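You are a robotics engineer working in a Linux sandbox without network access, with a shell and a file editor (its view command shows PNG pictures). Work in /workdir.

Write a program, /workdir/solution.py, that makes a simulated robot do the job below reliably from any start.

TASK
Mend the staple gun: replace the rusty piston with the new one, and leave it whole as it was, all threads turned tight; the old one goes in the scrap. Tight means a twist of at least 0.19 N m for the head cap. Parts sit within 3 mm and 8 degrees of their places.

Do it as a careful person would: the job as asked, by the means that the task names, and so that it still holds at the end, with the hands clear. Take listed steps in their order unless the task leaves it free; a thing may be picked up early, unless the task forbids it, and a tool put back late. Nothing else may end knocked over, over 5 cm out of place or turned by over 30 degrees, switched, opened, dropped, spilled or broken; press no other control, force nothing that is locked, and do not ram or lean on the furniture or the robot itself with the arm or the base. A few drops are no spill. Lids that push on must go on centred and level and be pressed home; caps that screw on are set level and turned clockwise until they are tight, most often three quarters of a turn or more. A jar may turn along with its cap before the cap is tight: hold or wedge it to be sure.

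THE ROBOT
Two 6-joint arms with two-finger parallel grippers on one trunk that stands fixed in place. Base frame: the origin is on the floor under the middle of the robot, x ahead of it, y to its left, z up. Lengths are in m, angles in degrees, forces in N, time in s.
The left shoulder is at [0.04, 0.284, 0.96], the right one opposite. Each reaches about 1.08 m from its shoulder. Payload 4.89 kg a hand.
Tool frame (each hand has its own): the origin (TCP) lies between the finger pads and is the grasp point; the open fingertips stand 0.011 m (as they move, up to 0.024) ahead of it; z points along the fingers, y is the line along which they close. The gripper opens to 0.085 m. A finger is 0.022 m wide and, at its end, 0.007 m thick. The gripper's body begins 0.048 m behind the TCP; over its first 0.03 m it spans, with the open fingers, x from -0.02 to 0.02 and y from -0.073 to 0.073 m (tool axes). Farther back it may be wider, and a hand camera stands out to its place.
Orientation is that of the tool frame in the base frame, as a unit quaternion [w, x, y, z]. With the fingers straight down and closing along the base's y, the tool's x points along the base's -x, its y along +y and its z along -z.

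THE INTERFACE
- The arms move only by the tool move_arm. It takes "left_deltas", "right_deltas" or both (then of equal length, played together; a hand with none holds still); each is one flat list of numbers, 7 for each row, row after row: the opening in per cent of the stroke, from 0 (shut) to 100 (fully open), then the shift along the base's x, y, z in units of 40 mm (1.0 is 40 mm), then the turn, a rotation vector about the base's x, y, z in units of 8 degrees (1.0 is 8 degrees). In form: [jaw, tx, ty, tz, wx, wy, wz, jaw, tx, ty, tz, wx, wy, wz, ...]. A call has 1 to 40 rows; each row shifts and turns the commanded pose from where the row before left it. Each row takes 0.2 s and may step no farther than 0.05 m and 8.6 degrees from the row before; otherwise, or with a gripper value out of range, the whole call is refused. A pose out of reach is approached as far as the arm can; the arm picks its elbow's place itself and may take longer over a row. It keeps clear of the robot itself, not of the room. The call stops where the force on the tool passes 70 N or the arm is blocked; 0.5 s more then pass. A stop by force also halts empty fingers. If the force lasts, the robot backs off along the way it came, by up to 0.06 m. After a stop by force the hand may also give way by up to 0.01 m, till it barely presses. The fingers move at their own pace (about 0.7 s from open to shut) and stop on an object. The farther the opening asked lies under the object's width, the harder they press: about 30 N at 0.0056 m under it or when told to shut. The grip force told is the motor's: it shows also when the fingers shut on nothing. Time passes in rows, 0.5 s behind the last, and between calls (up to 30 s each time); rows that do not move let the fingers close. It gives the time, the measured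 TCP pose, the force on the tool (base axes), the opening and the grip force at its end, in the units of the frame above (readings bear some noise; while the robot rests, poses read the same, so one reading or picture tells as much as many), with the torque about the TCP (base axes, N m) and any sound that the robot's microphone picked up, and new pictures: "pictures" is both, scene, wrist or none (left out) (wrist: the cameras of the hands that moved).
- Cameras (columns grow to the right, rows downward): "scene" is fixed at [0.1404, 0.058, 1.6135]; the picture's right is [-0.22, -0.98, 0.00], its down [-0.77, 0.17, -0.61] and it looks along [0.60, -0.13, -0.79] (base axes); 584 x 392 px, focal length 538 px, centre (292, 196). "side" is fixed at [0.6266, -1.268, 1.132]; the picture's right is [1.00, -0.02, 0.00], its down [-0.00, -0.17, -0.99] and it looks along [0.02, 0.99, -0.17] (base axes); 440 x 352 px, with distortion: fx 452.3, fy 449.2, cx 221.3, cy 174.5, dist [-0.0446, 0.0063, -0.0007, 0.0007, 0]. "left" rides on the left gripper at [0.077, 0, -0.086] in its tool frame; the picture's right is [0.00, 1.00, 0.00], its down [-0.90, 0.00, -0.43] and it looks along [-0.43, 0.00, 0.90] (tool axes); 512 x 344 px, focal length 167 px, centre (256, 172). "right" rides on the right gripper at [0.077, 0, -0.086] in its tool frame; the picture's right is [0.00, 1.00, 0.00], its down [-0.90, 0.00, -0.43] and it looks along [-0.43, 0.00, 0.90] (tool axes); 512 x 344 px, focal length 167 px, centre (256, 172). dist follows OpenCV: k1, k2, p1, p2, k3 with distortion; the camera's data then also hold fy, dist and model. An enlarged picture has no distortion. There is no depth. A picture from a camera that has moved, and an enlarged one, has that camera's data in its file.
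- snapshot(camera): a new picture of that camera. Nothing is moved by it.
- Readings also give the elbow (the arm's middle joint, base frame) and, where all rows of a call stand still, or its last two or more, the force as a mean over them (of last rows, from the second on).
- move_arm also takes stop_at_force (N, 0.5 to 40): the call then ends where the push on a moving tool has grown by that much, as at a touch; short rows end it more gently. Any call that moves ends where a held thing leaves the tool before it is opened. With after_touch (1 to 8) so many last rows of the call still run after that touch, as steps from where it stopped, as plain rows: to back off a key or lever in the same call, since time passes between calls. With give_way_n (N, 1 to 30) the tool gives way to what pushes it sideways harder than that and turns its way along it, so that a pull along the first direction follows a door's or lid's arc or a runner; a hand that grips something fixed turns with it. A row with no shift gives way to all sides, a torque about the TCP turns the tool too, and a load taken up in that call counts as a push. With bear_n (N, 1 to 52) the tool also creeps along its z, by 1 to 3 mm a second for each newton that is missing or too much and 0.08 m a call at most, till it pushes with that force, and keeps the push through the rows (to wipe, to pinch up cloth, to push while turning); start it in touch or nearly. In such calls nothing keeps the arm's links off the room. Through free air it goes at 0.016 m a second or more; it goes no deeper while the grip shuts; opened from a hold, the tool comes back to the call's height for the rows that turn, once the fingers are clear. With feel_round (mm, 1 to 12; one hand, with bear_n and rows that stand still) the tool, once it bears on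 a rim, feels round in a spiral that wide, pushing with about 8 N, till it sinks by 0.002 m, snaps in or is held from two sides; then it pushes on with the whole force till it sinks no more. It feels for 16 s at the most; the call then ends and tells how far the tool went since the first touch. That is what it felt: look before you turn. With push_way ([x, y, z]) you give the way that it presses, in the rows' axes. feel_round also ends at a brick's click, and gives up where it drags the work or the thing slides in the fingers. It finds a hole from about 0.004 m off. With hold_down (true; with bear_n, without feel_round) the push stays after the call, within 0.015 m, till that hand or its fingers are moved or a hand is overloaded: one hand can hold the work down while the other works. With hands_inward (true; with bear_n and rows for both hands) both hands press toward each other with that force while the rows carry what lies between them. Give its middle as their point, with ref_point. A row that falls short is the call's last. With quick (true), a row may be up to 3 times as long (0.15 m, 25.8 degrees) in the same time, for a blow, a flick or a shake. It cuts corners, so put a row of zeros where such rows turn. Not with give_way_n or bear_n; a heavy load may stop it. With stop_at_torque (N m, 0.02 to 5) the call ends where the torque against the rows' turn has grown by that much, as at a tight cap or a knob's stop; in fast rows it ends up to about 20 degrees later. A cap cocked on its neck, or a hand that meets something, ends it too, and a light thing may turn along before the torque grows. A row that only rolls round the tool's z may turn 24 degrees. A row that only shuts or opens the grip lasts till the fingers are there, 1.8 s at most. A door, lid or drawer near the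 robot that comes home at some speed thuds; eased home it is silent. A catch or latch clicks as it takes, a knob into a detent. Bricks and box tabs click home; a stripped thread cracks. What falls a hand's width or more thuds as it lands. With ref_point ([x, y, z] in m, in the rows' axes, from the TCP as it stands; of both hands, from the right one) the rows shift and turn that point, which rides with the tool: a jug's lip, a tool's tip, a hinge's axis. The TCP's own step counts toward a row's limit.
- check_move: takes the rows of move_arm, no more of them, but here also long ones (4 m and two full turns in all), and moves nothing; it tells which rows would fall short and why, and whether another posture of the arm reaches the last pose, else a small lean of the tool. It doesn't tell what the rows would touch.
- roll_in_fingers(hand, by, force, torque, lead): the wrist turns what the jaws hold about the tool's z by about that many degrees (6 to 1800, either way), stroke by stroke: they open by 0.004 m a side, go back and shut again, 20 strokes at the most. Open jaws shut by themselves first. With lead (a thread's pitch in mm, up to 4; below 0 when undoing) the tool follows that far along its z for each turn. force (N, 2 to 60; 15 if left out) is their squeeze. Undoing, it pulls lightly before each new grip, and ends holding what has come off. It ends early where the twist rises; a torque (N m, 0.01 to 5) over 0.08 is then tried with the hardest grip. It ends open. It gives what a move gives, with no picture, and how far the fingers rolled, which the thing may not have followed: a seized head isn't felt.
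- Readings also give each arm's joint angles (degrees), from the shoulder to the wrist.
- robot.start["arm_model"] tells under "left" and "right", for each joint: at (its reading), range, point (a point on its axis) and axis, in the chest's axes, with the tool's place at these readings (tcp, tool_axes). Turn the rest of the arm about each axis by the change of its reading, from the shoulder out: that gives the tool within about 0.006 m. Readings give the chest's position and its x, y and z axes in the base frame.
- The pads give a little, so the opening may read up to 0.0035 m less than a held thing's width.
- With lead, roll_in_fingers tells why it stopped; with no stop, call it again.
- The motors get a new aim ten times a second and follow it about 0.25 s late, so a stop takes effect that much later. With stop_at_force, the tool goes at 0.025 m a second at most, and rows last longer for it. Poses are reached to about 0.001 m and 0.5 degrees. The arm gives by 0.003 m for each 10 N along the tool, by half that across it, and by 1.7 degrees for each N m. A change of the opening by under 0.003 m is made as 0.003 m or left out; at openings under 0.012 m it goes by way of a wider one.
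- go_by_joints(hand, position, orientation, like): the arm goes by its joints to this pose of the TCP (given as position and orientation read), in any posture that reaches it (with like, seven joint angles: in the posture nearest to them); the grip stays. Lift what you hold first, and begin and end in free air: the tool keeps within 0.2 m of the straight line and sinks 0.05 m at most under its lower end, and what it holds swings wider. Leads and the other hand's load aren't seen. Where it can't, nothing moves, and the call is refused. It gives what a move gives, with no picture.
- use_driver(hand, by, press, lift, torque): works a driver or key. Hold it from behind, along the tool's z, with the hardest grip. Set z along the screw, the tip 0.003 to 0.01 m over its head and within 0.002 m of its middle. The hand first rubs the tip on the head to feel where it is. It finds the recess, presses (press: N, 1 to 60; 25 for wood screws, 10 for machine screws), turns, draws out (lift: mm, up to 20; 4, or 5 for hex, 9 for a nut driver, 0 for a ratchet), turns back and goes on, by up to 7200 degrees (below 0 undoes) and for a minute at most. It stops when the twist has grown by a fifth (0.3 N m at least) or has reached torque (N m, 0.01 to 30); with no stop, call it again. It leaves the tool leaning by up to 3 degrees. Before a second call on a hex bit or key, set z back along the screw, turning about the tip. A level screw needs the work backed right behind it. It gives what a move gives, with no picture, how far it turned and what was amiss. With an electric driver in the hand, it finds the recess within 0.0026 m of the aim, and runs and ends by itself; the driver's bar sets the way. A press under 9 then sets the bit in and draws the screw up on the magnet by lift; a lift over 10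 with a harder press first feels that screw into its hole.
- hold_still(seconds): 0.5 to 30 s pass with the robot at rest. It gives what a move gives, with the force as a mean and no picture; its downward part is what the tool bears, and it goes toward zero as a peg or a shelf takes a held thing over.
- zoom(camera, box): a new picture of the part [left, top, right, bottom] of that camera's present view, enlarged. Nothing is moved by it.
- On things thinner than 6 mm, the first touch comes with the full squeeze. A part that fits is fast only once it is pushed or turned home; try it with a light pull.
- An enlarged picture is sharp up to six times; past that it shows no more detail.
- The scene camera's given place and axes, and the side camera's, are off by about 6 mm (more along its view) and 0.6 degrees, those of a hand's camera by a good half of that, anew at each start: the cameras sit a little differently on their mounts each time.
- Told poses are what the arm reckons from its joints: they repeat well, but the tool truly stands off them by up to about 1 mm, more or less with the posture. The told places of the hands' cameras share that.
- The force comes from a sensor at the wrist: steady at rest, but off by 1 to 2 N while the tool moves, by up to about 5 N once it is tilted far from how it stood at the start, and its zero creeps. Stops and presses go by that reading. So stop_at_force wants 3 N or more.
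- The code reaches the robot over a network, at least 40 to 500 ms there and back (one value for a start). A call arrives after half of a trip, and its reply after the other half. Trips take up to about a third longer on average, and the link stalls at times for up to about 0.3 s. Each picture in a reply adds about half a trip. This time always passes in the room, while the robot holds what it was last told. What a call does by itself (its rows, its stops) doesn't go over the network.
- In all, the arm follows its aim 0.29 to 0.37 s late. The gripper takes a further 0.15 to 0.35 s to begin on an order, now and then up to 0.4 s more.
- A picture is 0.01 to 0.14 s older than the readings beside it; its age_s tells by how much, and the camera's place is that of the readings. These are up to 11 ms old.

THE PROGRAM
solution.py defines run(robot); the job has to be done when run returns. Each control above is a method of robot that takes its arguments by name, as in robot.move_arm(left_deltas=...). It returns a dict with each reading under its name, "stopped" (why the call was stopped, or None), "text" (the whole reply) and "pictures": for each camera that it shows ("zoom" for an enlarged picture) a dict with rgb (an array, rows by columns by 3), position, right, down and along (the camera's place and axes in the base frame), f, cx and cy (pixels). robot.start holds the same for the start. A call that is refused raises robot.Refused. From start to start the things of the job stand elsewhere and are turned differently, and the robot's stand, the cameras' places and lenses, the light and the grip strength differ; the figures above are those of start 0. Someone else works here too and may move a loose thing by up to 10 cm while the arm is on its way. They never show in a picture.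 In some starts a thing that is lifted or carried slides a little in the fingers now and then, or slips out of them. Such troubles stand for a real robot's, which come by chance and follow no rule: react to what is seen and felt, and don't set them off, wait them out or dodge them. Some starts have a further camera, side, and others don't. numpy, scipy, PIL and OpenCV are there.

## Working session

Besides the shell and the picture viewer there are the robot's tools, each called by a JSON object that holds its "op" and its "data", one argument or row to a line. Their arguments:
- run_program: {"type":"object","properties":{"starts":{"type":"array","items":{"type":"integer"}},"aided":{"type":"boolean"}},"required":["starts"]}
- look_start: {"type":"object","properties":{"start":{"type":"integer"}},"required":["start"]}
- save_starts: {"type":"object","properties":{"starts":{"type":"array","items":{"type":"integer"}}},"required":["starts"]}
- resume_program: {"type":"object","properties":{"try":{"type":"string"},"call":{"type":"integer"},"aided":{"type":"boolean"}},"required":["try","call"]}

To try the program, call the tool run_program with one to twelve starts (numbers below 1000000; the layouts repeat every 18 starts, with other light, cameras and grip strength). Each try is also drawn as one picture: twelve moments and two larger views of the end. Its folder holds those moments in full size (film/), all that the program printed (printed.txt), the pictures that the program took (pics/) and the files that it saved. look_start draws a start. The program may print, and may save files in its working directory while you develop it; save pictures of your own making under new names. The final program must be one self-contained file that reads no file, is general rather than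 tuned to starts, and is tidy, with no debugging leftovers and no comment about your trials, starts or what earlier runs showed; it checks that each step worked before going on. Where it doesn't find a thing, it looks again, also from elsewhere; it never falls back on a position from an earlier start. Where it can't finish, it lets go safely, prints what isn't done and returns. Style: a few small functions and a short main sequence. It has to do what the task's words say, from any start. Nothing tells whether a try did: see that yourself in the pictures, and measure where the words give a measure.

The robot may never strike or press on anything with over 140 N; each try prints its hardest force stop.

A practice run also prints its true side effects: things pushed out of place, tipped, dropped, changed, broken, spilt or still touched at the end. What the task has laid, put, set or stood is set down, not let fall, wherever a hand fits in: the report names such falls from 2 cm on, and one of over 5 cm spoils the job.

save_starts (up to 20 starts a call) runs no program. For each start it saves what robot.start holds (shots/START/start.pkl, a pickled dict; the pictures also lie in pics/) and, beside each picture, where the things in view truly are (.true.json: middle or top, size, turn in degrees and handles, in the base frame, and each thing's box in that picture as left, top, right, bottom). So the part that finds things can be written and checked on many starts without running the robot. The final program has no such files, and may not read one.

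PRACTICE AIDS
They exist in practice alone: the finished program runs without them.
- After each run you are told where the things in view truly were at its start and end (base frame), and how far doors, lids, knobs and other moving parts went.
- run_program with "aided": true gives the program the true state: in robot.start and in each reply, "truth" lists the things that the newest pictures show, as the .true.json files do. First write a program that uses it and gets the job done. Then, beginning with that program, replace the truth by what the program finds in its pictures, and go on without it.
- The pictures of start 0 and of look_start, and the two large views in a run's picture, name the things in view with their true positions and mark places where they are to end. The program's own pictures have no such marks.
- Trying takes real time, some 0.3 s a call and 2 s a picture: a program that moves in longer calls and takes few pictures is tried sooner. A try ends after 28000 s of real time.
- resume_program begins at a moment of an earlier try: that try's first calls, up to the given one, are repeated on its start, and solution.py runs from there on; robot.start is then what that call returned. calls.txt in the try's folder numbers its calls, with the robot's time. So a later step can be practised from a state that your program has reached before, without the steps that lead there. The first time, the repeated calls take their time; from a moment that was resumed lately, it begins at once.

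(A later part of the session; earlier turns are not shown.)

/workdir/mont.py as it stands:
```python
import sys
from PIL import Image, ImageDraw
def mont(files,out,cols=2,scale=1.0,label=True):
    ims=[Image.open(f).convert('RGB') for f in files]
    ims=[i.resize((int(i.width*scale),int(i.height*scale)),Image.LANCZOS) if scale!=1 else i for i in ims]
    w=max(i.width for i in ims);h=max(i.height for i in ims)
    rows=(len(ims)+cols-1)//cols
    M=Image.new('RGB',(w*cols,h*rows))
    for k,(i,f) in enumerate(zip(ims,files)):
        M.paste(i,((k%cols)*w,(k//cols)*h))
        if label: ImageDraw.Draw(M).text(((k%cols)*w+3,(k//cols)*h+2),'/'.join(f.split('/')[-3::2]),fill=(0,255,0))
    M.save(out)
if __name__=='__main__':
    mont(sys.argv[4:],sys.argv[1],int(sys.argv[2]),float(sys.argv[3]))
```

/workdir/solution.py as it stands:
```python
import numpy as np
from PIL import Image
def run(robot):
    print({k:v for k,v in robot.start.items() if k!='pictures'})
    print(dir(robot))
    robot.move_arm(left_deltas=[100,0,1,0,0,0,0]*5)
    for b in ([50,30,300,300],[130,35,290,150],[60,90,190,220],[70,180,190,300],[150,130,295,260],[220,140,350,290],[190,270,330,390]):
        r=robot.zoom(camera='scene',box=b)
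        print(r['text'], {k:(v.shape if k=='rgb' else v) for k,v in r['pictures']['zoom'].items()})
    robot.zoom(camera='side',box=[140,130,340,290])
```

View /tmp/m.png

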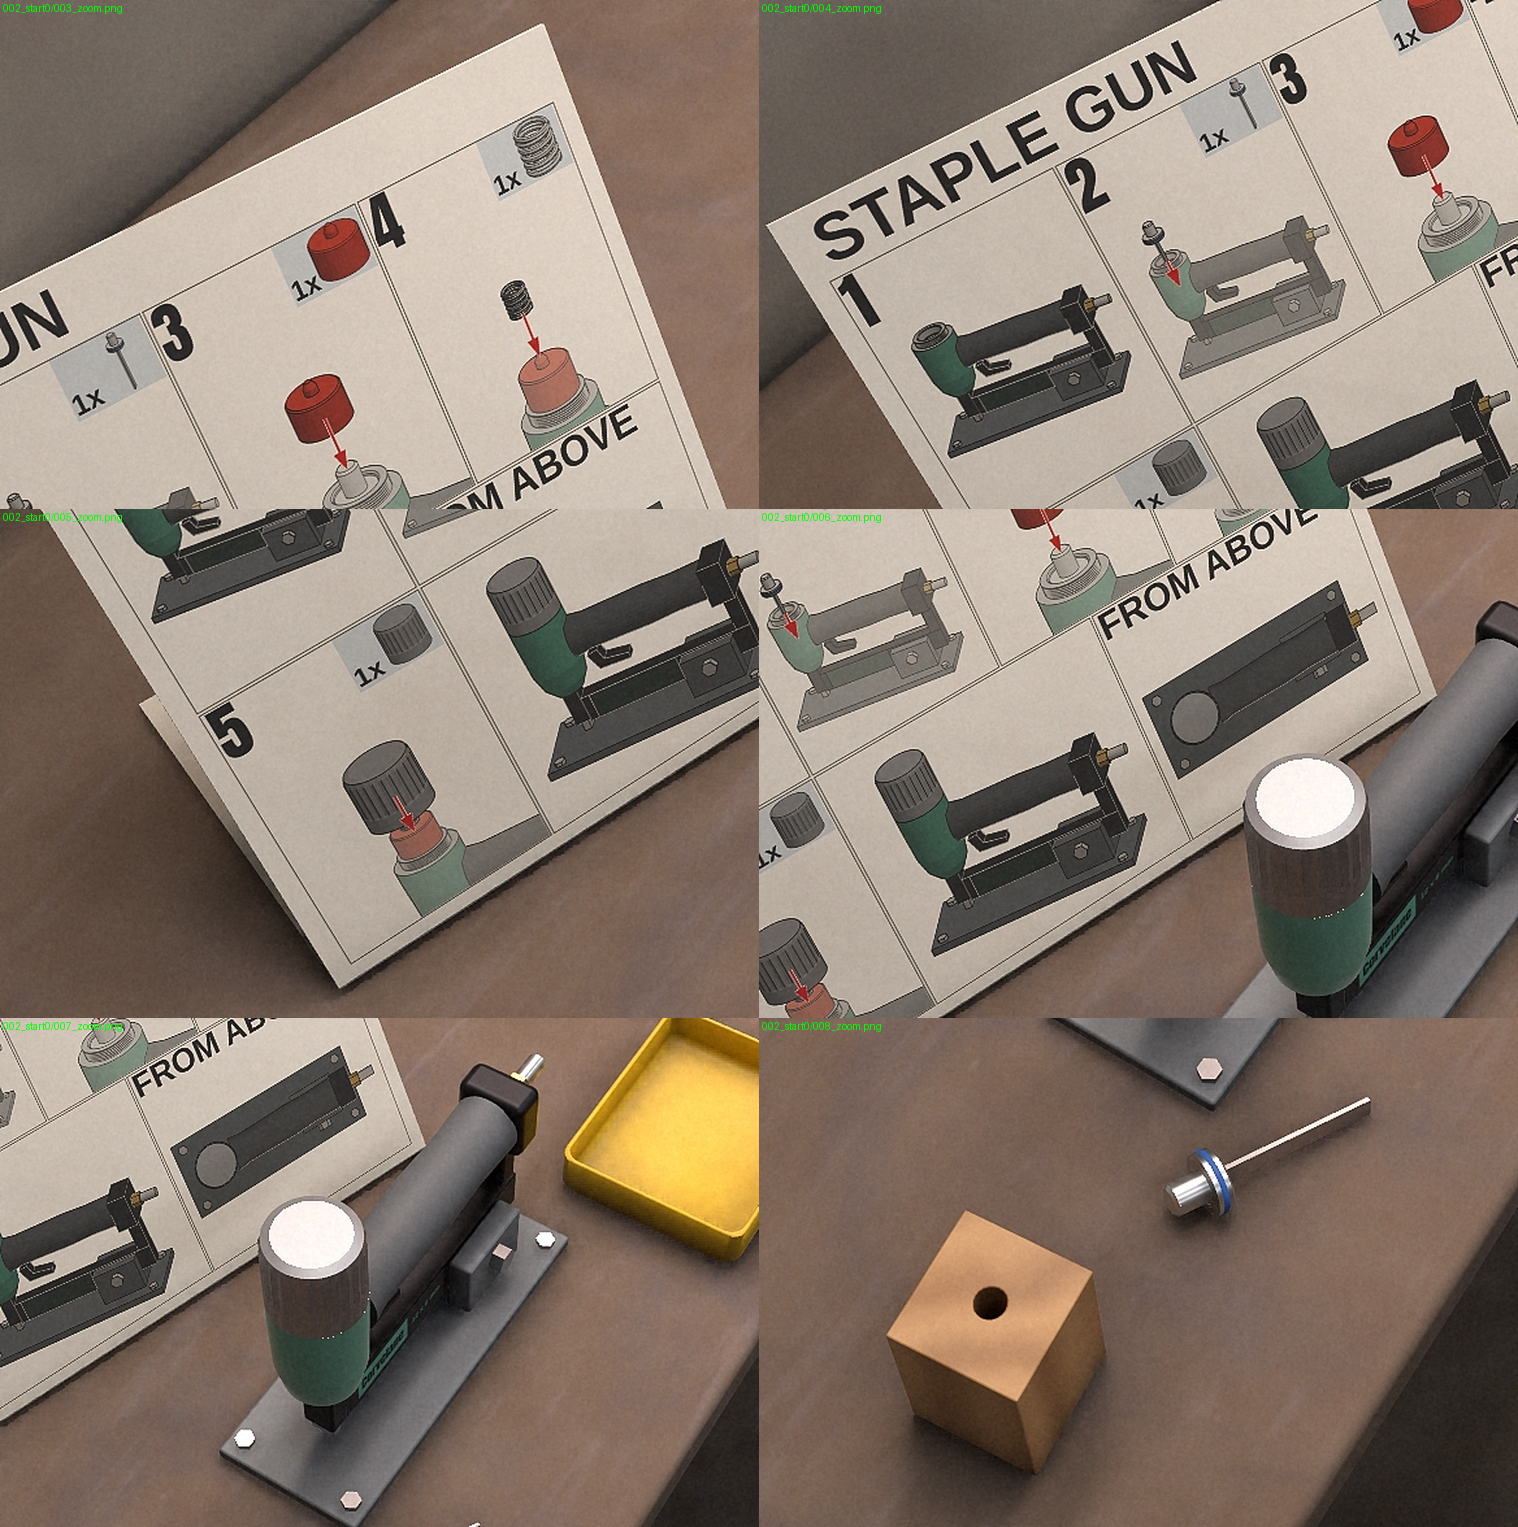

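View /tmp/m2.png

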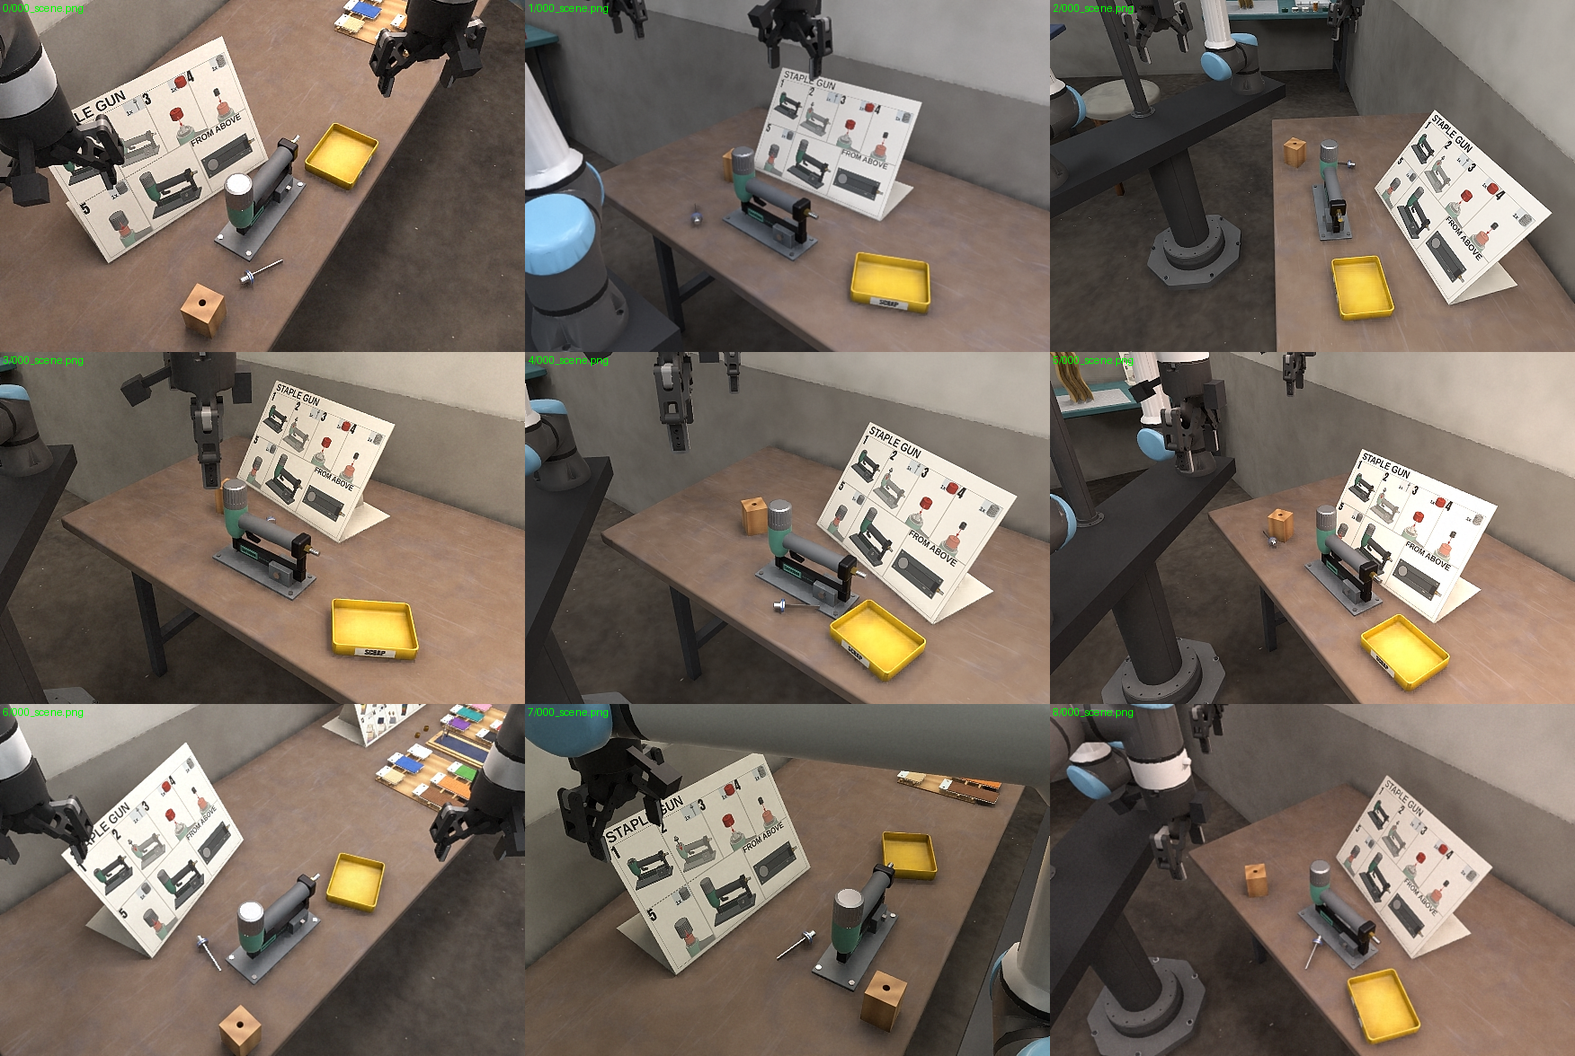

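View /tmp/m3.png

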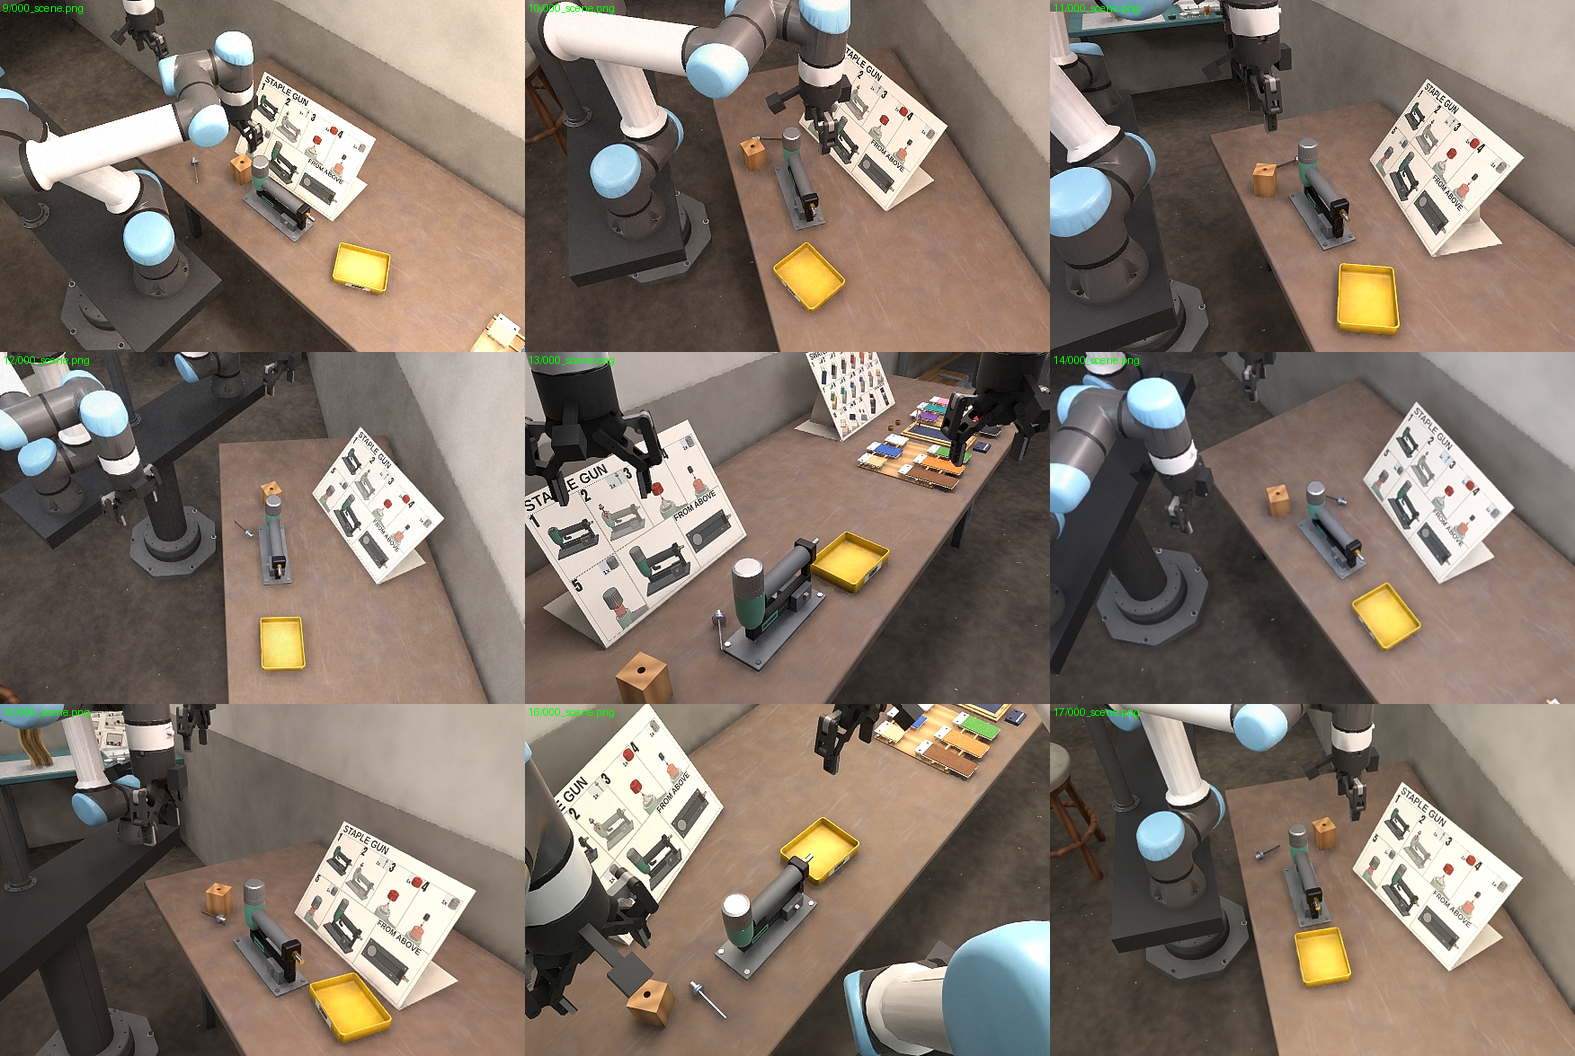

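```bash
cd /workdir; cat > /tmp/t.py <<'E'
import json,glob,pickle,numpy as np
for i in range(18):
    T={}
    for f in glob.glob(f'shots/{i}/pics/*.true.json'):
        for t in json.load(open(f))['things']: T[t['name']]=t
    s=pickle.load(open(f'shots/{i}/start.pkl','rb'))
    print(i,list(s['pictures']),s['left_position'],s['right_position'],s['chest position'],np.round(s['pictures']['scene']['position'],2),s['pictures']['scene']['f'],s['pictures']['left']['f'],s['pictures']['scene']['rgb'].shape,s['pictures']['left']['rgb'].shape)
    for n,t in T.items(): print('    ',n,t.get('centre',t.get('top')),t['size'],t['yaw'],t.get('tilt'),t.get('foot_top_z'))
E
python3 /tmp/t.py
```

```text
0 ['scene', 'right', 'left', 'side'] [0.5175, 0.2165, 1.1607] [0.6055, -0.2622, 1.1517] [-0.0001, -0.0001, 0.96] [0.14 0.06 1.61] 538.5 166.8 (392, 584, 3) (344, 512, 3)
     new piston [0.561, -0.024, 0.75] [0.027, 0.027, 0.098] 20.0 83 [0.728, 0.772]
     head cap [0.649, -0.001, 0.907] [0.052, 0.051, 0.05] -45.0 0 [0.882, 0.932]
     scrap [0.807, -0.267, 0.744] [0.144, 0.114] -44.0 None None
     piston holder [0.491, 0.096, 0.779] [0.056, 0.056, 0.078] -39.0 0 [0.74, 0.818]
1 ['scene', 'right', 'left', 'side'] [0.4733, -0.024, 1.1479] [0.4882, -0.5273, 1.1667] [0.0001, 0.0001, 0.9599] [-0.11 -1.04  1.43] 511.7 166.8 (392, 584, 3) (344, 512, 3)
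     new piston [0.433, -0.258, 0.75] [0.027, 0.027, 0.098] -35.0 83 [0.731, 0.77]
     head cap [0.508, -0.36, 0.907] [0.052, 0.051, 0.05] -90.0 0 [0.882, 0.932]
     scrap [0.537, -0.747, 0.744] [0.144, 0.114] -62.0 None None
     piston holder [0.626, -0.207, 0.779] [0.056, 0.056, 0.078] -76.0 0 [0.74, 0.818]
2 ['scene', 'right', 'left', 'side'] [0.5708, 0.3981, 1.1436] [0.4558, -0.1307, 1.201] [-0.0001, -0.0, 0.9602] [ 1.2  -0.52  1.48] 386.7 166.8 (392, 584, 3) (344, 512, 3)
     new piston [0.67, 0.285, 0.75] [0.027, 0.027, 0.098] 113.0 83 [0.731, 0.77]
     head cap [0.72, 0.14, 0.907] [0.052, 0.051, 0.05] -45.0 0 [0.882, 0.932]
     scrap [0.989, -0.082, 0.744] [0.144, 0.114] -45.0 None None
     piston holder [0.532, 0.201, 0.779] [0.056, 0.056, 0.078] -83.0 0 [0.74, 0.818]
3 ['scene', 'right', 'left', 'side'] [0.5375, 0.1603, 1.1079] [0.6124, -0.319, 1.1387] [0.0, 0.0001, 0.9599] [ 0.63 -0.87  1.41] 527.4 166.8 (392, 584, 3) (344, 512, 3)
     new piston [0.742, 0.083, 0.75] [0.027, 0.027, 0.098] -171.0 83 [0.731, 0.77]
     head cap [0.649, -0.001, 0.907] [0.052, 0.051, 0.05] -45.0 0 [0.882, 0.932]
     scrap [0.887, -0.27, 0.744] [0.144, 0.114] -12.0 None None
     piston holder [0.641, 0.2, 0.779] [0.056, 0.056, 0.078] -37.0 0 [0.74, 0.818]
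     leaflet [0.86, 0.248, 0.873] [0.42, 0.193, 0.265] -58.0 0 [0.74, 1.005]
4 ['scene', 'right', 'left', 'side'] [0.5706, 0.2159, 1.1255] [0.5017, -0.2502, 1.2125] [0.0, -0.0001, 0.9599] [ 0.57 -0.78  1.43] 494.1 166.8 (392, 584, 3) (344, 512, 3)
     new piston [0.672, -0.125, 0.753] [0.027, 0.027, 0.098] -99.0 89 [0.739, 0.768]
     head cap [0.649, -0.001, 0.907] [0.052, 0.051, 0.05] -45.0 0 [0.882, 0.932]
     scrap [0.815, -0.23, 0.744] [0.144, 0.114] -57.0 None None
     piston holder [0.602, 0.187, 0.779] [0.056, 0.056, 0.078] -77.0 0 [0.74, 0.818]
5 ['scene', 'right', 'left', 'side'] [0.5169, 0.2155, 1.1686] [0.4826, -0.2842, 1.1742] [-0.0, -0.0, 0.9599] [ 0.81 -0.85  1.43] 441.0 166.8 (392, 584, 3) (344, 512, 3)
     new piston [0.454, 0.097, 0.75] [0.027, 0.027, 0.098] 42.0 83 [0.728, 0.772]
     head cap [0.649, -0.001, 0.907] [0.052, 0.051, 0.05] -45.0 0 [0.882, 0.932]
     scrap [0.867, -0.255, 0.744] [0.144, 0.114] -43.0 None None
     piston holder [0.484, 0.128, 0.779] [0.056, 0.056, 0.078] -15.0 0 [0.74, 0.818]
6 ['scene', 'right', 'left', 'side'] [0.5788, 0.4194, 1.1687] [0.6207, -0.2075, 1.1118] [-0.0001, -0.0001, 0.96] [0.14 0.13 1.62] 498.7 166.8 (392, 584, 3) (344, 512, 3)
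     new piston [0.666, 0.235, 0.75] [0.027, 0.027, 0.098] 122.0 83 [0.731, 0.77]
     head cap [0.649, 0.14, 0.907] [0.052, 0.051, 0.05] -45.0 0 [0.882, 0.932]
     scrap [0.86, -0.124, 0.744] [0.144, 0.114] -21.0 None None
     scrap tray [0.86, -0.124, 0.755] [0.15, 0.12, 0.03] -21.0 0 [0.74, 0.77]
7 ['scene', 'right', 'left', 'side'] [0.6214, 0.4305, 1.1318] [0.4717, -0.054, 1.1263] [-0.0001, -0.0, 0.9599] [0.19 0.76 1.5 ] 538.5 166.8 (392, 584, 3) (344, 512, 3)
     new piston [0.508, 0.193, 0.75] [0.027, 0.027, 0.098] -20.0 83 [0.731, 0.77]
     head cap [0.408, 0.19, 0.907] [0.052, 0.051, 0.05] -90.0 0 [0.882, 0.932]
     scrap [0.419, -0.198, 0.744] [0.144, 0.114] -65.0 None None
     scrap tray [0.419, -0.198, 0.755] [0.15, 0.12, 0.03] -65.0 0 [0.74, 0.77]
     leaflet [0.734, 0.148, 0.873] [0.42, 0.193, 0.265] -99.0 0 [0.74, 1.005]
8 ['scene', 'right', 'left', 'side'] [0.4577, 0.124, 1.1788] [0.5143, -0.2228, 1.1403] [-0.0001, 0.0, 0.9601] [ 0.78 -0.68  1.58] 424.8 166.8 (392, 584, 3) (344, 512, 3)
     new piston [0.719, -0.133, 0.75] [0.027, 0.027, 0.098] 165.0 83 [0.731, 0.77]
     head cap [0.72, -0.001, 0.907] [0.052, 0.051, 0.05] -45.0 0 [0.882, 0.932]
     scrap [0.89, -0.257, 0.744] [0.144, 0.114] -68.0 None None
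     piston holder [0.53, 0.075, 0.779] [0.056, 0.056, 0.078] -73.0 0 [0.74, 0.818]
9 ['scene', 'right', 'left', 'side'] [0.3838, -0.0612, 1.1654] [0.3645, -0.4257, 1.1205] [0.0, -0.0, 0.9602] [-0.17 -1.02  2.03] 538.5 166.8 (392, 584, 3) (344, 512, 3)
     new piston [0.384, -0.182, 0.75] [0.027, 0.027, 0.098] 146.0 83 [0.731, 0.77]
     head cap [0.458, -0.41, 0.907] [0.052, 0.051, 0.05] -90.0 0 [0.882, 0.932]
     scrap [0.48, -0.796, 0.744] [0.144, 0.114] -62.0 None None
     piston holder [0.481, -0.308, 0.779] [0.056, 0.056, 0.078] -98.0 0 [0.74, 0.818]
     leaflet [0.639, -0.42, 0.873] [0.42, 0.193, 0.265] -88.0 0 [0.74, 1.005]
10 ['scene', 'right', 'left', 'side'] [0.4743, 0.0004, 1.1713] [0.4864, -0.6069, 1.2046] [0.0001, -0.0001, 0.96] [ 0.26 -1.21  1.91] 538.5 166.8 (392, 584, 3) (344, 512, 3)
     new piston [0.473, -0.208, 0.75] [0.027, 0.027, 0.098] -102.0 83 [0.731, 0.77]
     head cap [0.508, -0.36, 0.907] [0.052, 0.051, 0.05] -90.0 0 [0.882, 0.932]
     scrap [0.458, -0.695, 0.744] [0.144, 0.114] -66.0 None None
11 ['scene', 'right', 'left', 'side'] [0.4743, -0.0014, 1.1245] [0.4006, -0.455, 1.1099] [0.0, -0.0001, 0.9601] [ 0.22 -1.06  1.43] 425.8 166.8 (392, 584, 3) (344, 512, 3)
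     new piston [0.573, -0.128, 0.75] [0.027, 0.027, 0.098] 89.0 83 [0.731, 0.77]
     head cap [0.558, -0.31, 0.907] [0.052, 0.051, 0.05] -90.0 0 [0.882, 0.932]
     scrap [0.533, -0.663, 0.744] [0.144, 0.114] -120.0 None None
     piston holder [0.466, -0.222, 0.779] [0.056, 0.056, 0.078] -121.0 0 [0.74, 0.818]
     scrap tray [0.533, -0.663, 0.755] [0.15, 0.12, 0.03] -120.0 0 [0.74, 0.77]
12 ['scene', 'right', 'left', 'side'] [0.5351, 0.1671, 1.1637] [0.5775, -0.4184, 1.1625] [0.0001, -0.0, 0.96] [ 1.2  -0.72  1.94] 475.5 166.8 (392, 584, 3) (344, 512, 3)
     new piston [0.595, -0.083, 0.75] [0.027, 0.027, 0.098] 81.0 83 [0.731, 0.77]
     head cap [0.684, -0.037, 0.907] [0.052, 0.051, 0.05] -45.0 0 [0.882, 0.932]
     scrap [0.952, -0.319, 0.744] [0.144, 0.114] -48.0 None None
     piston holder [0.589, 0.075, 0.779] [0.056, 0.056, 0.078] -24.0 0 [0.74, 0.818]
13 ['scene', 'right', 'left', 'side'] [0.5719, 0.2395, 1.1353] [0.6105, -0.2808, 1.1167] [-0.0, 0.0001, 0.96] [0.04 0.11 1.43] 538.5 166.8 (392, 584, 3) (344, 512, 3)
     new piston [0.687, 0.124, 0.753] [0.027, 0.027, 0.098] 90.0 89 [0.736, 0.77]
     head cap [0.649, 0.069, 0.907] [0.052, 0.051, 0.05] -45.0 0 [0.882, 0.932]
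     scrap [0.839, -0.17, 0.744] [0.144, 0.114] -49.0 None None
     piston holder [0.566, 0.25, 0.779] [0.056, 0.056, 0.078] -39.0 0 [0.74, 0.818]
     scrap tray [0.839, -0.17, 0.755] [0.15, 0.12, 0.03] -49.0 0 [0.74, 0.77]
14 ['scene', 'right', 'left', 'side'] [0.5384, 0.1563, 1.1154] [0.523, -0.2878, 1.1639] [0.0, -0.0001, 0.96] [ 0.87 -0.81  1.95] 538.5 166.8 (392, 584, 3) (344, 512, 3)
     new piston [0.754, 0.11, 0.75] [0.027, 0.027, 0.098] 71.0 83 [0.731, 0.77]
     head cap [0.72, -0.001, 0.907] [0.052, 0.051, 0.05] -45.0 0 [0.882, 0.932]
     scrap [0.952, -0.26, 0.744] [0.144, 0.114] -48.0 None None
     piston holder [0.597, 0.047, 0.779] [0.056, 0.056, 0.078] -65.0 0 [0.74, 0.818]
15 ['scene', 'right', 'left', 'side'] [0.4439, 0.1674, 1.212] [0.5283, -0.1872, 1.1302] [0.0001, 0.0, 0.96] [ 0.9  -0.81  1.42] 455.3 166.8 (392, 584, 3) (344, 512, 3)
     new piston [0.5, 0.078, 0.75] [0.027, 0.027, 0.098] 69.0 83 [0.728, 0.772]
     head cap [0.649, -0.001, 0.907] [0.052, 0.051, 0.05] -45.0 0 [0.882, 0.932]
     scrap [0.91, -0.157, 0.744] [0.144, 0.114] -54.0 None None
     piston holder [0.504, 0.12, 0.779] [0.056, 0.056, 0.078] -7.0 0 [0.74, 0.818]
16 ['scene', 'right', 'left', 'side'] [0.3824, -0.0674, 1.1845] [0.4054, -0.5331, 1.1468] [0.0, -0.0001, 0.9599] [ 0.12 -0.02  1.63] 538.5 166.8 (392, 584, 3) (344, 512, 3)
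     new piston [0.441, -0.192, 0.75] [0.027, 0.027, 0.098] 86.0 83 [0.731, 0.77]
     head cap [0.458, -0.31, 0.907] [0.052, 0.051, 0.05] -90.0 0 [0.882, 0.932]
     scrap [0.494, -0.612, 0.744] [0.144, 0.114] -95.0 None None
     scrap tray [0.494, -0.612, 0.755] [0.15, 0.12, 0.03] -95.0 0 [0.74, 0.77]
     piston holder [0.507, -0.118, 0.779] [0.056, 0.056, 0.078] -63.0 0 [0.74, 0.818]
17 ['scene', 'right', 'left', 'side'] [0.3882, -0.0065, 1.1938] [0.484, -0.5983, 1.1519] [-0.0, 0.0, 0.96] [ 0.22 -1.38  1.82] 538.5 166.8 (392, 584, 3) (344, 512, 3)
     new piston [0.332, -0.291, 0.75] [0.027, 0.027, 0.098] -62.0 83 [0.731, 0.77]
     head cap [0.408, -0.41, 0.907] [0.052, 0.051, 0.05] -90.0 0 [0.882, 0.932]
     scrap [0.397, -0.71, 0.744] [0.144, 0.114] -94.0 None None
     leaflet [0.723, -0.596, 0.873] [0.42, 0.193, 0.265] -72.0 0 [0.74, 1.005]
     scrap tray [0.397, -0.71, 0.755] [0.15, 0.12, 0.03] -94.0 0 [0.74, 0.77]
```

```bash
cd /workdir; python3 mont.py /tmp/m2.png 4 0.8 $(for i in 1 2 4 5 7 9 13 15; do echo shots/$i/pics/000_left.png shots/$i/pics/000_right.png; done)
```

```text
(no output)
```

View /tmp/m2.png

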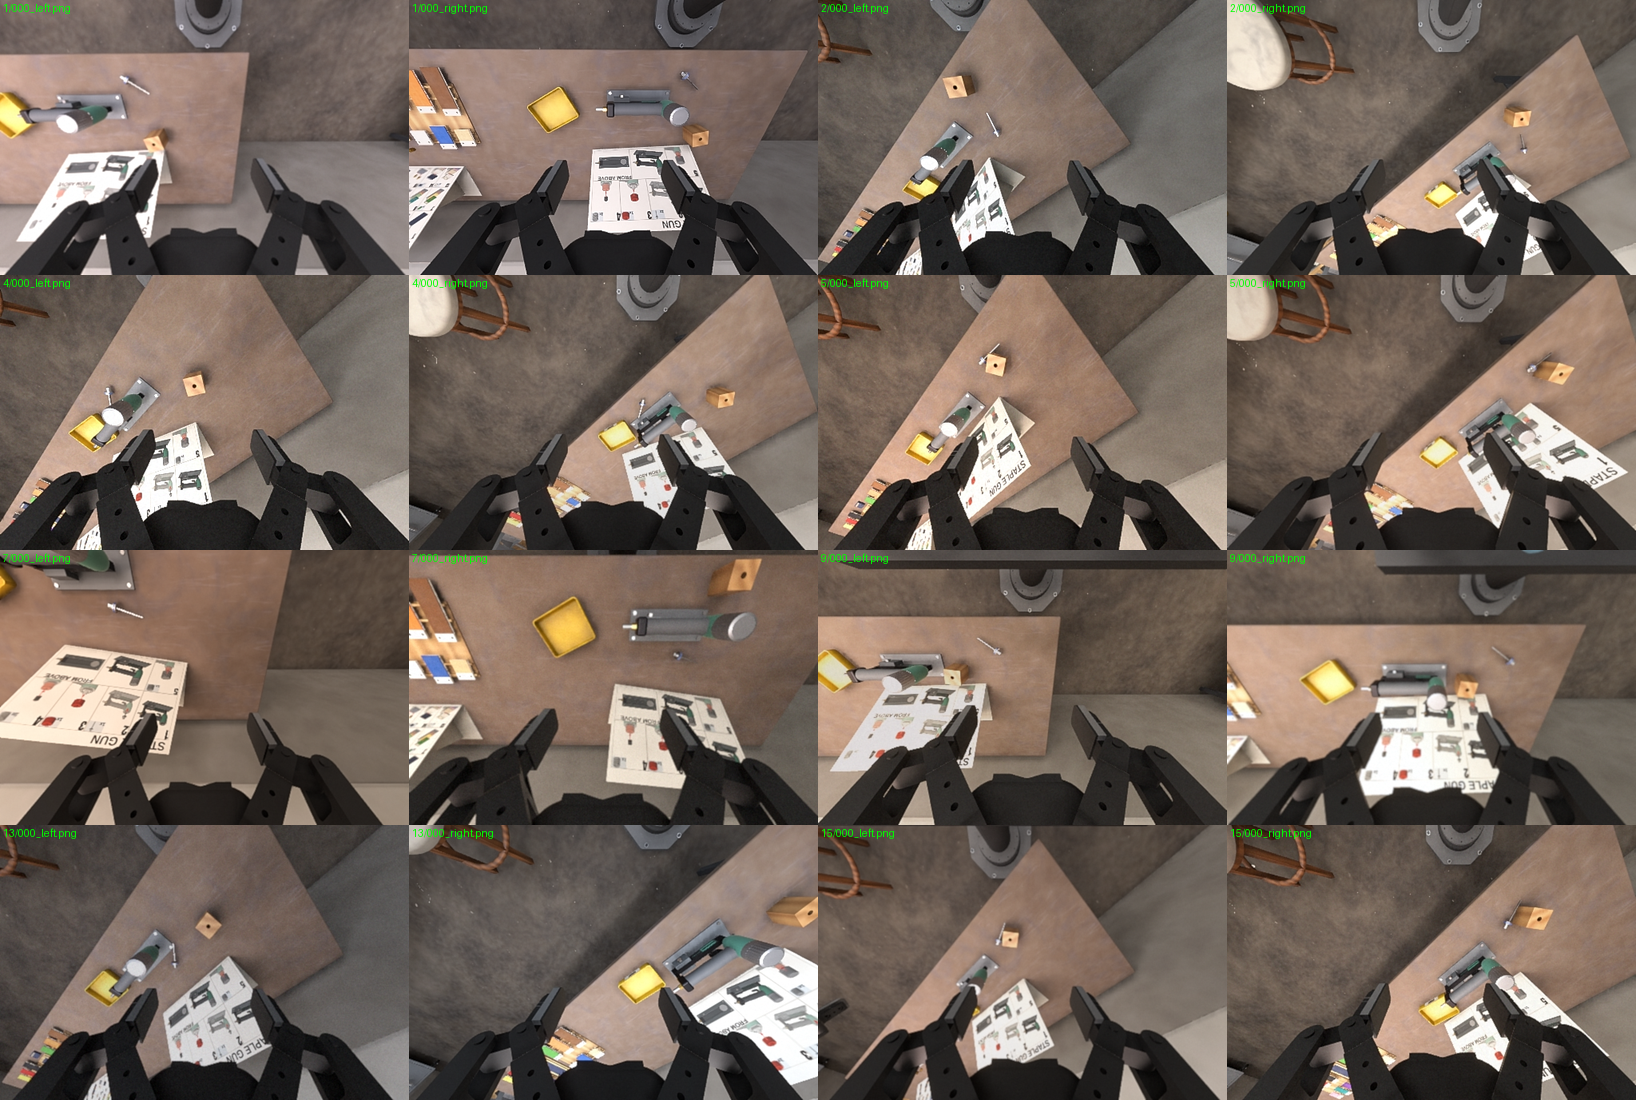

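```bash
mkdir -p /workdir/dev; cd /workdir; cat > dev/lib0.py <<'E'
import numpy as np, json
from scipy.spatial.transform import Rotation as Rot
def down(yaw): return Rot.from_euler('z',yaw,degrees=True)*Rot.from_quat([0,1,0,0])
def quatR(q): return Rot.from_quat([q[1],q[2],q[3],q[0]])
class Arm:
    def __init__(s,robot,name):
        s.robot=robot;s.name=name;s.r=robot.start;s.jaw=100
        if name+'_position' in robot.start: s.take(robot.start)
    def take(s,r):
        s.r=r;n=s.name
        s.p=np.array(r[n+'_position']);s.R=quatR(r[n+'_orientation']);s.F=np.array(r[n+'_wrist_force']);s.M=np.array(r[n+'_moment']);s.w=r[n+'_gripper_width']
        return r
    def show(s,tag=''):
        r=s.r
        print(tag,'t',r.get('time'),'p',s.p,'yaw',np.round((s.R*down(0).inv()).as_rotvec(degrees=True),1),'F',s.F,'M',s.M,'w',s.w,'g',r[s.name+'_grasp_force'],'stop',r['stopped'],[l for l in r['text'].split('\n') if not l.startswith(('left_','right_','time','chest'))])
    def rows(s,p,R,jaw,step=0.04,turn=8):
        d=np.array(p)-s.p; w=(R*s.R.inv()).as_rotvec(degrees=True)
        n=int(max(1,np.ceil(np.linalg.norm(d)/step),np.ceil(np.linalg.norm(w)/turn)))
        return [[jaw,*(d/n/0.04),*(w/n/8)]]*n
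    def send(s,rows,**k):
        for i in range(0,len(rows),40):
            r=s.take(s.robot.move_arm(**{s.name+'_deltas':[float(x) for row in rows[i:i+40] for x in row]},**k))
            if r['stopped']: break
        return r
    def go(s,p=None,R=None,jaw=None,step=0.04,turn=8,**k):
        if jaw is not None: s.jaw=jaw
        return s.send(s.rows(s.p if p is None else p,s.R if R is None else R,s.jaw,step,turn),**k)
    def by(s,d,**k): return s.go(s.p+np.array(d),**k)
    def grip(s,jaw,**k):
        s.jaw=jaw; return s.send([[jaw,0,0,0,0,0,0]],**k)
    def look(s,pt,z=4):
        c=s.p+s.R.apply([0.077,0,-0.086]); d=np.array(pt)-c
        x=d@s.R.apply([0,1,0]);y=d@s.R.apply([-0.903,0,-0.43]);zz=d@s.R.apply([-0.43,0,0.903])
        u,v=256+166.8*x/zz,172+166.8*y/zz
        return s.robot.zoom(camera=s.name,box=[float(max(0,u-256/z)),float(max(0,v-172/z)),float(min(512,u+256/z)),float(min(344,v+172/z))])
def scene_zoom(robot,pic,pt,z=6,cam='scene'):
    d=np.array(pt)-pic['position'];zz=d@pic['along'];u=pic['cx']+pic['f']*(d@pic['right'])/zz;v=pic['cy']+pic['f']*(d@pic['down'])/zz
    h,w=pic['rgb'].shape[:2]
    return robot.zoom(camera=cam,box=[float(u-w/2/z),float(v-h/2/z),float(u+w/2/z),float(v+h/2/z)])
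def truth(r):
    for t in r.get('truth',[]): print('   T',t)
E
cat > dev/e.py <<'E'
def run(robot):
    L=Arm(robot,'left');Rr=Arm(robot,'right')
    cap=np.array([0.649,-0.001,0.932])
    Rr.by([-0.1,-0.15,0]);
    L.go(cap+[0,0,0.1],down(0));L.show()
    L.go(cap+[0,0,0.05],down(0),pictures='wrist');L.show(); truth(L.r)
    L.look(cap,4)
    L.grip(0);L.show()
    L.by([0,0,-0.06],stop_at_force=4);L.show('touch')
    L.by([0,0,0.02]);L.show()
    L.grip(100)
    L.go(cap+[0,0,-0.018],down(0),pictures='wrist');L.show()
    L.take(robot.roll_in_fingers(hand='left',by=-360,force=30,lead=-1.5));print(L.r['text']);L.show()
    r=robot.snapshot(camera='scene');truth(r)
    r=robot.snapshot(camera='left');truth(r)
E
cat dev/lib0.py dev/e.py > solution.py
```

```text
(no output)
```

{"op": "run_program", "data": {
  "starts": [0],
  "aided": true
}}

```text
start 0: the program ran to its end; ended at 60 s after 12 calls; force stops 0; side effects: none; picture: runs/003_start0/film.png
truly, at the start (base frame, m): new piston middle [0.561, -0.024, 0.75], turned 20.0 degrees; head cap middle [0.649, -0.001, 0.907], turned -45.0 degrees; scrap top [0.807, -0.267, 0.744], turned -44.0 degrees; piston holder middle [0.491, 0.096, 0.779], turned -39.0 degrees
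truly, at the end (base frame, m): new piston middle [0.561, -0.024, 0.75], turned 20.0 degrees; head cap middle [0.649, -0.001, 0.909], turned -51.0 degrees; scrap top [0.807, -0.267, 0.744], turned -44.0 degrees; piston holder middle [0.491, 0.096, 0.779], turned -39.0 degrees; leaflet middle [0.829, 0.131, 0.873], turned -62.0 degrees; scrap tray middle [0.807, -0.267, 0.755], turned -44.0 degrees
 force: [0.55, -0.67, 0.37]
left_moment: [0.07, 0.08, -0.01]
left_gripper_width: 0.0651
left_grasp_force: 0.0
left_joint angles: [25.0, 35.9, 0.0, 75.9, 111.5, 90.4, 24.8]
left_elbow: [0.2831, 0.3082, 1.3039]
right_position: [0.5056, -0.412, 1.1514]
right_orientation: [0.0, 0.0, 1.0, 0.001]
right_wrist_force: [0.3, -0.4, 0.5]
right_mean force: [0.26, -0.36, 0.6]
right_moment: [0.03, 0.04, -0.02]
right_gripper_width: 0.0851
right_grasp_force: 0.0
right_joint angles: [-16.5, -9.0, 0.0, 97.0, 88.0, 89.9, -16.5]
right_elbow: [-0.0018, -0.3939, 1.38]
chest position: [-0.0001, -0.0001, 0.96]
chest axes: [[1.0, 0.0, 0.0], [0.0, 1.0, 0.0], [0.0, 0.0, 1.0]]
fingers rolled: -360.0
strokes: 5
 t 59.6 p [ 6.499e-01 -4.000e-04  9.160e-01] yaw [ 0.5  0.1 -0.2] F [ 0.6 -0.6  0.3] M [ 0.07  0.08 -0.01] w 0.0651 g 0.0 stop None ['fingers rolled: -360.0', 'strokes: 5']
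   T {'name': 'new piston', 'centre': [0.561, -0.024, 0.75], 'size': [0.027, 0.027, 0.098], 'yaw': 20.0, 'tilt': 83, 'foot_top_z': [0.728, 0.772]}
   T {'name': 'head cap', 'centre': [0.649, -0.001, 0.909], 'size': [0.052, 0.051, 0.05], 'yaw': -51.0, 'tilt': 0, 'foot_top_z': [0.884, 0.933]}
   T {'name': 'scrap', 'top': [0.807, -0.267, 0.744], 'size': [0.144, 0.114], 'yaw': -44.0}
   T {'name': 'piston holder', 'centre': [0.491, 0.096, 0.779], 'size': [0.056, 0.056, 0.078], 'yaw': -39.0, 'tilt': 0, 'foot_top_z': [0.74, 0.818]}
   T {'name': 'leaflet', 'centre': [0.829, 0.131, 0.873], 'size': [0.42, 0.193, 0.265], 'yaw': -62.0, 'tilt': 0, 'foot_top_z': [0.74, 1.005]}
   T {'name': 'scrap tray', 'centre': [0.807, -0.267, 0.755], 'size': [0.15, 0.12, 0.03], 'yaw': -44.0, 'tilt': 0, 'foot_top_z': [0.74, 0.77]}
   T {'name': 'new piston', 'centre': [0.561, -0.024, 0.75], 'size': [0.027, 0.027, 0.098], 'yaw': 20.0, 'tilt': 83, 'foot_top_z': [0.728, 0.772]}
   T {'name': 'head cap', 'centre': [0.649, -0.001, 0.909], 'size': [0.052, 0.051, 0.05], 'yaw': -51.0, 'tilt': 0, 'foot_top_z': [0.884, 0.933]}
   T {'name': 'scrap', 'top': [0.807, -0.267, 0.744], 'size': [0.144, 0.114], 'yaw': -44.0}
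   T {'name': 'piston holder', 'centre': [0.491, 0.096, 0.779], 'size': [0.056, 0.056, 0.078], 'yaw': -39.0, 'tilt': 0, 'foot_top_z': [0.74, 0.818]}
   T {'name': 'leaflet', 'centre': [0.829, 0.131, 0.873], 'size': [0.42, 0.193, 0.265], 'yaw': -62.0, 'tilt': 0, 'foot_top_z': [0.74, 1.005]}
   T {'name': 'scrap tray', 'centre': [0.807, -0.267, 0.755], 'size': [0.15, 0.12, 0.03], 'yaw': -44.0, 'tilt': 0, 'foot_top_z': [0.74, 0.77]}
```

```bash
cd /workdir; d=runs/003_start0; grep -v '^left_\|^right_\|^chest\|   T ' $d/printed.txt; cat $d/calls.txt; ls $d/pics; python3 mont.py /tmp/m.png 2 1.3 $d/pics/00[3-9]*.png
```

```text
 t 4.1 p [ 0.6488 -0.0012  1.0313] yaw [0.  0.2 0. ] F [0.6 0.4 0.9] M [-0.07  0.07  0.  ] w 0.0851 g 0.1 stop None ["left joints allow a turn about the tool's z of: [200.0, -150.0]"]
 t 5.2 p [ 6.487e-01 -5.000e-04  9.824e-01] yaw [-0.1 -0.2  0. ] F [0.7 0.1 0.8] M [-0.02  0.1  -0.01] w 0.0851 g 0.1 stop None ["left joints allow a turn about the tool's z of: [200.0, -150.0]"]
 t 7.2 p [ 6.487e-01 -5.000e-04  9.824e-01] yaw [-0.1 -0.2  0. ] F [ 0.8 -0.1  0.6] M [ 0.    0.11 -0.01] w 0.0 g 21.7 stop None ["left joints allow a turn about the tool's z of: [200.0, -150.0]"]
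touch t 9.3 p [ 6.489e-01 -3.000e-04  9.554e-01] yaw [-0.1 -0.2  0. ] F [ 0.7 -0.5  1.5] M [0.07 0.18 0.01] w 0.0 g 19.6 stop stopped in row 2 (left hand): the force on the tool changed by as much as was asked; the commanded pose now lies on the row's line, as far along as the tool got ["left joints allow a turn about the tool's z of: [200.0, -150.0]", "stopped in row 2 (left hand): the force on the tool changed by as much as was asked; the commanded pose now lies on the row's line, as far along as the tool got"]
 t 10.2 p [ 6.487e-01 -5.000e-04  9.750e-01] yaw [-0.1 -0.2  0. ] F [ 0.9  0.2 -0.8] M [-0.03  0.13 -0.02] w 0.0 g 22.1 stop None ["left joints allow a turn about the tool's z of: [200.0, -150.0]"]
 t 12.9 p [ 0.6489 -0.0016  0.9137] yaw [0. 0. 0.] F [0.6 0.  0.1] M [-0.01  0.09 -0.01] w 0.0847 g 0.0 stop None ["left joints allow a turn about the tool's z of: [200.0, -150.0]"]
time: 59.6
fingers rolled: -360.0
strokes: 5
 t 59.6 p [ 6.499e-01 -4.000e-04  9.160e-01] yaw [ 0.5  0.1 -0.2] F [ 0.6 -0.6  0.3] M [ 0.07  0.08 -0.01] w 0.0651 g 0.0 stop None ['fingers rolled: -360.0', 'strokes: 5']
1 1.7 s move_arm
2 4.1 s move_arm
3 5.2 s move_arm
4 5.3 s zoom
5 7.2 s move_arm
6 9.3 s move_arm
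7 10.2 s move_arm
8 11.9 s move_arm
9 12.9 s move_arm
10 59.6 s roll_in_fingers
11 59.7 s snapshot
12 59.8 s snapshot
000_left.json
000_left.png
000_right.json
000_right.png
000_scene.json
000_scene.png
000_side.json
000_side.png
003_left.json
003_left.png
005_zoom.json
005_zoom.png
011_left.json
011_left.png
014_scene.json
014_scene.png
015_left.json
015_left.png
```

View /tmp/m.png

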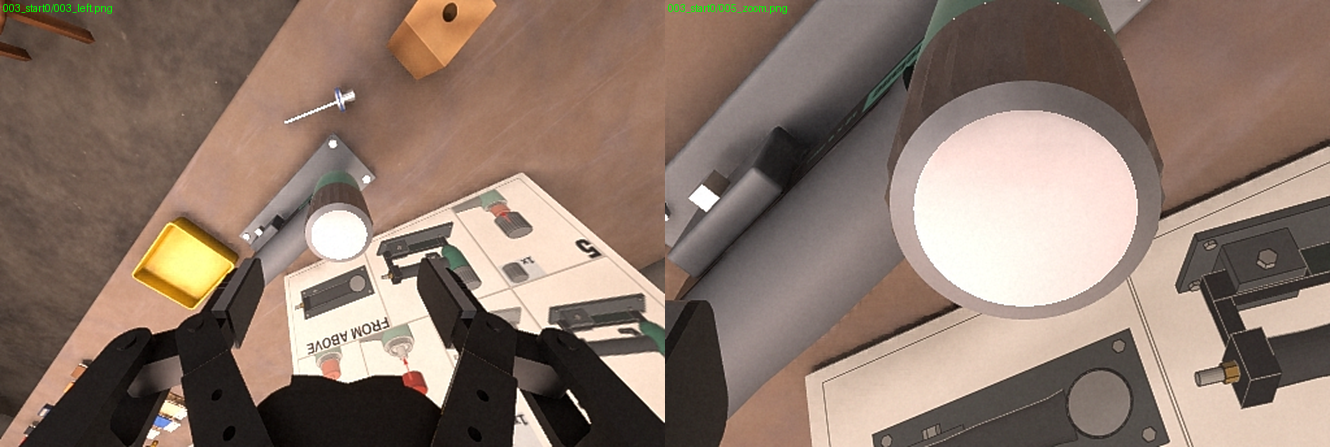

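```bash
cd /workdir; sed -i "s/not l.startswith(('left_','right_','time','chest'))/not l.startswith(('left','right','time','chest','stopped'))/" dev/lib0.py; cat > dev/e.py <<'E'
def run(robot):
    L=Arm(robot,'left');Rr=Arm(robot,'right')
    cap=np.array([0.649,-0.001,0.932])
    for i in range(6):
        L.take(robot.roll_in_fingers(hand='left',by=-180,force=30,lead=-2));L.show()
        r=robot.snapshot(camera='left');print([t for t in r['truth'] if t['name']=='head cap'])
        if L.r['left_grasp_force']>3: break
    L.jaw=40
    L.by([0,0,0.01]);L.show()
    L.by([0,0,0.06]);L.show()
    r=robot.snapshot(camera='scene');truth(r)
    scene_zoom(robot,r['pictures']['scene'],cap-[0,0,0.03])
    r=robot.snapshot(camera='side')
    scene_zoom(robot,r['pictures']['side'],cap-[0,0,0.0],cam='side')
E
cat dev/lib0.py dev/e.py > solution.py
```

```text
(no output)
```

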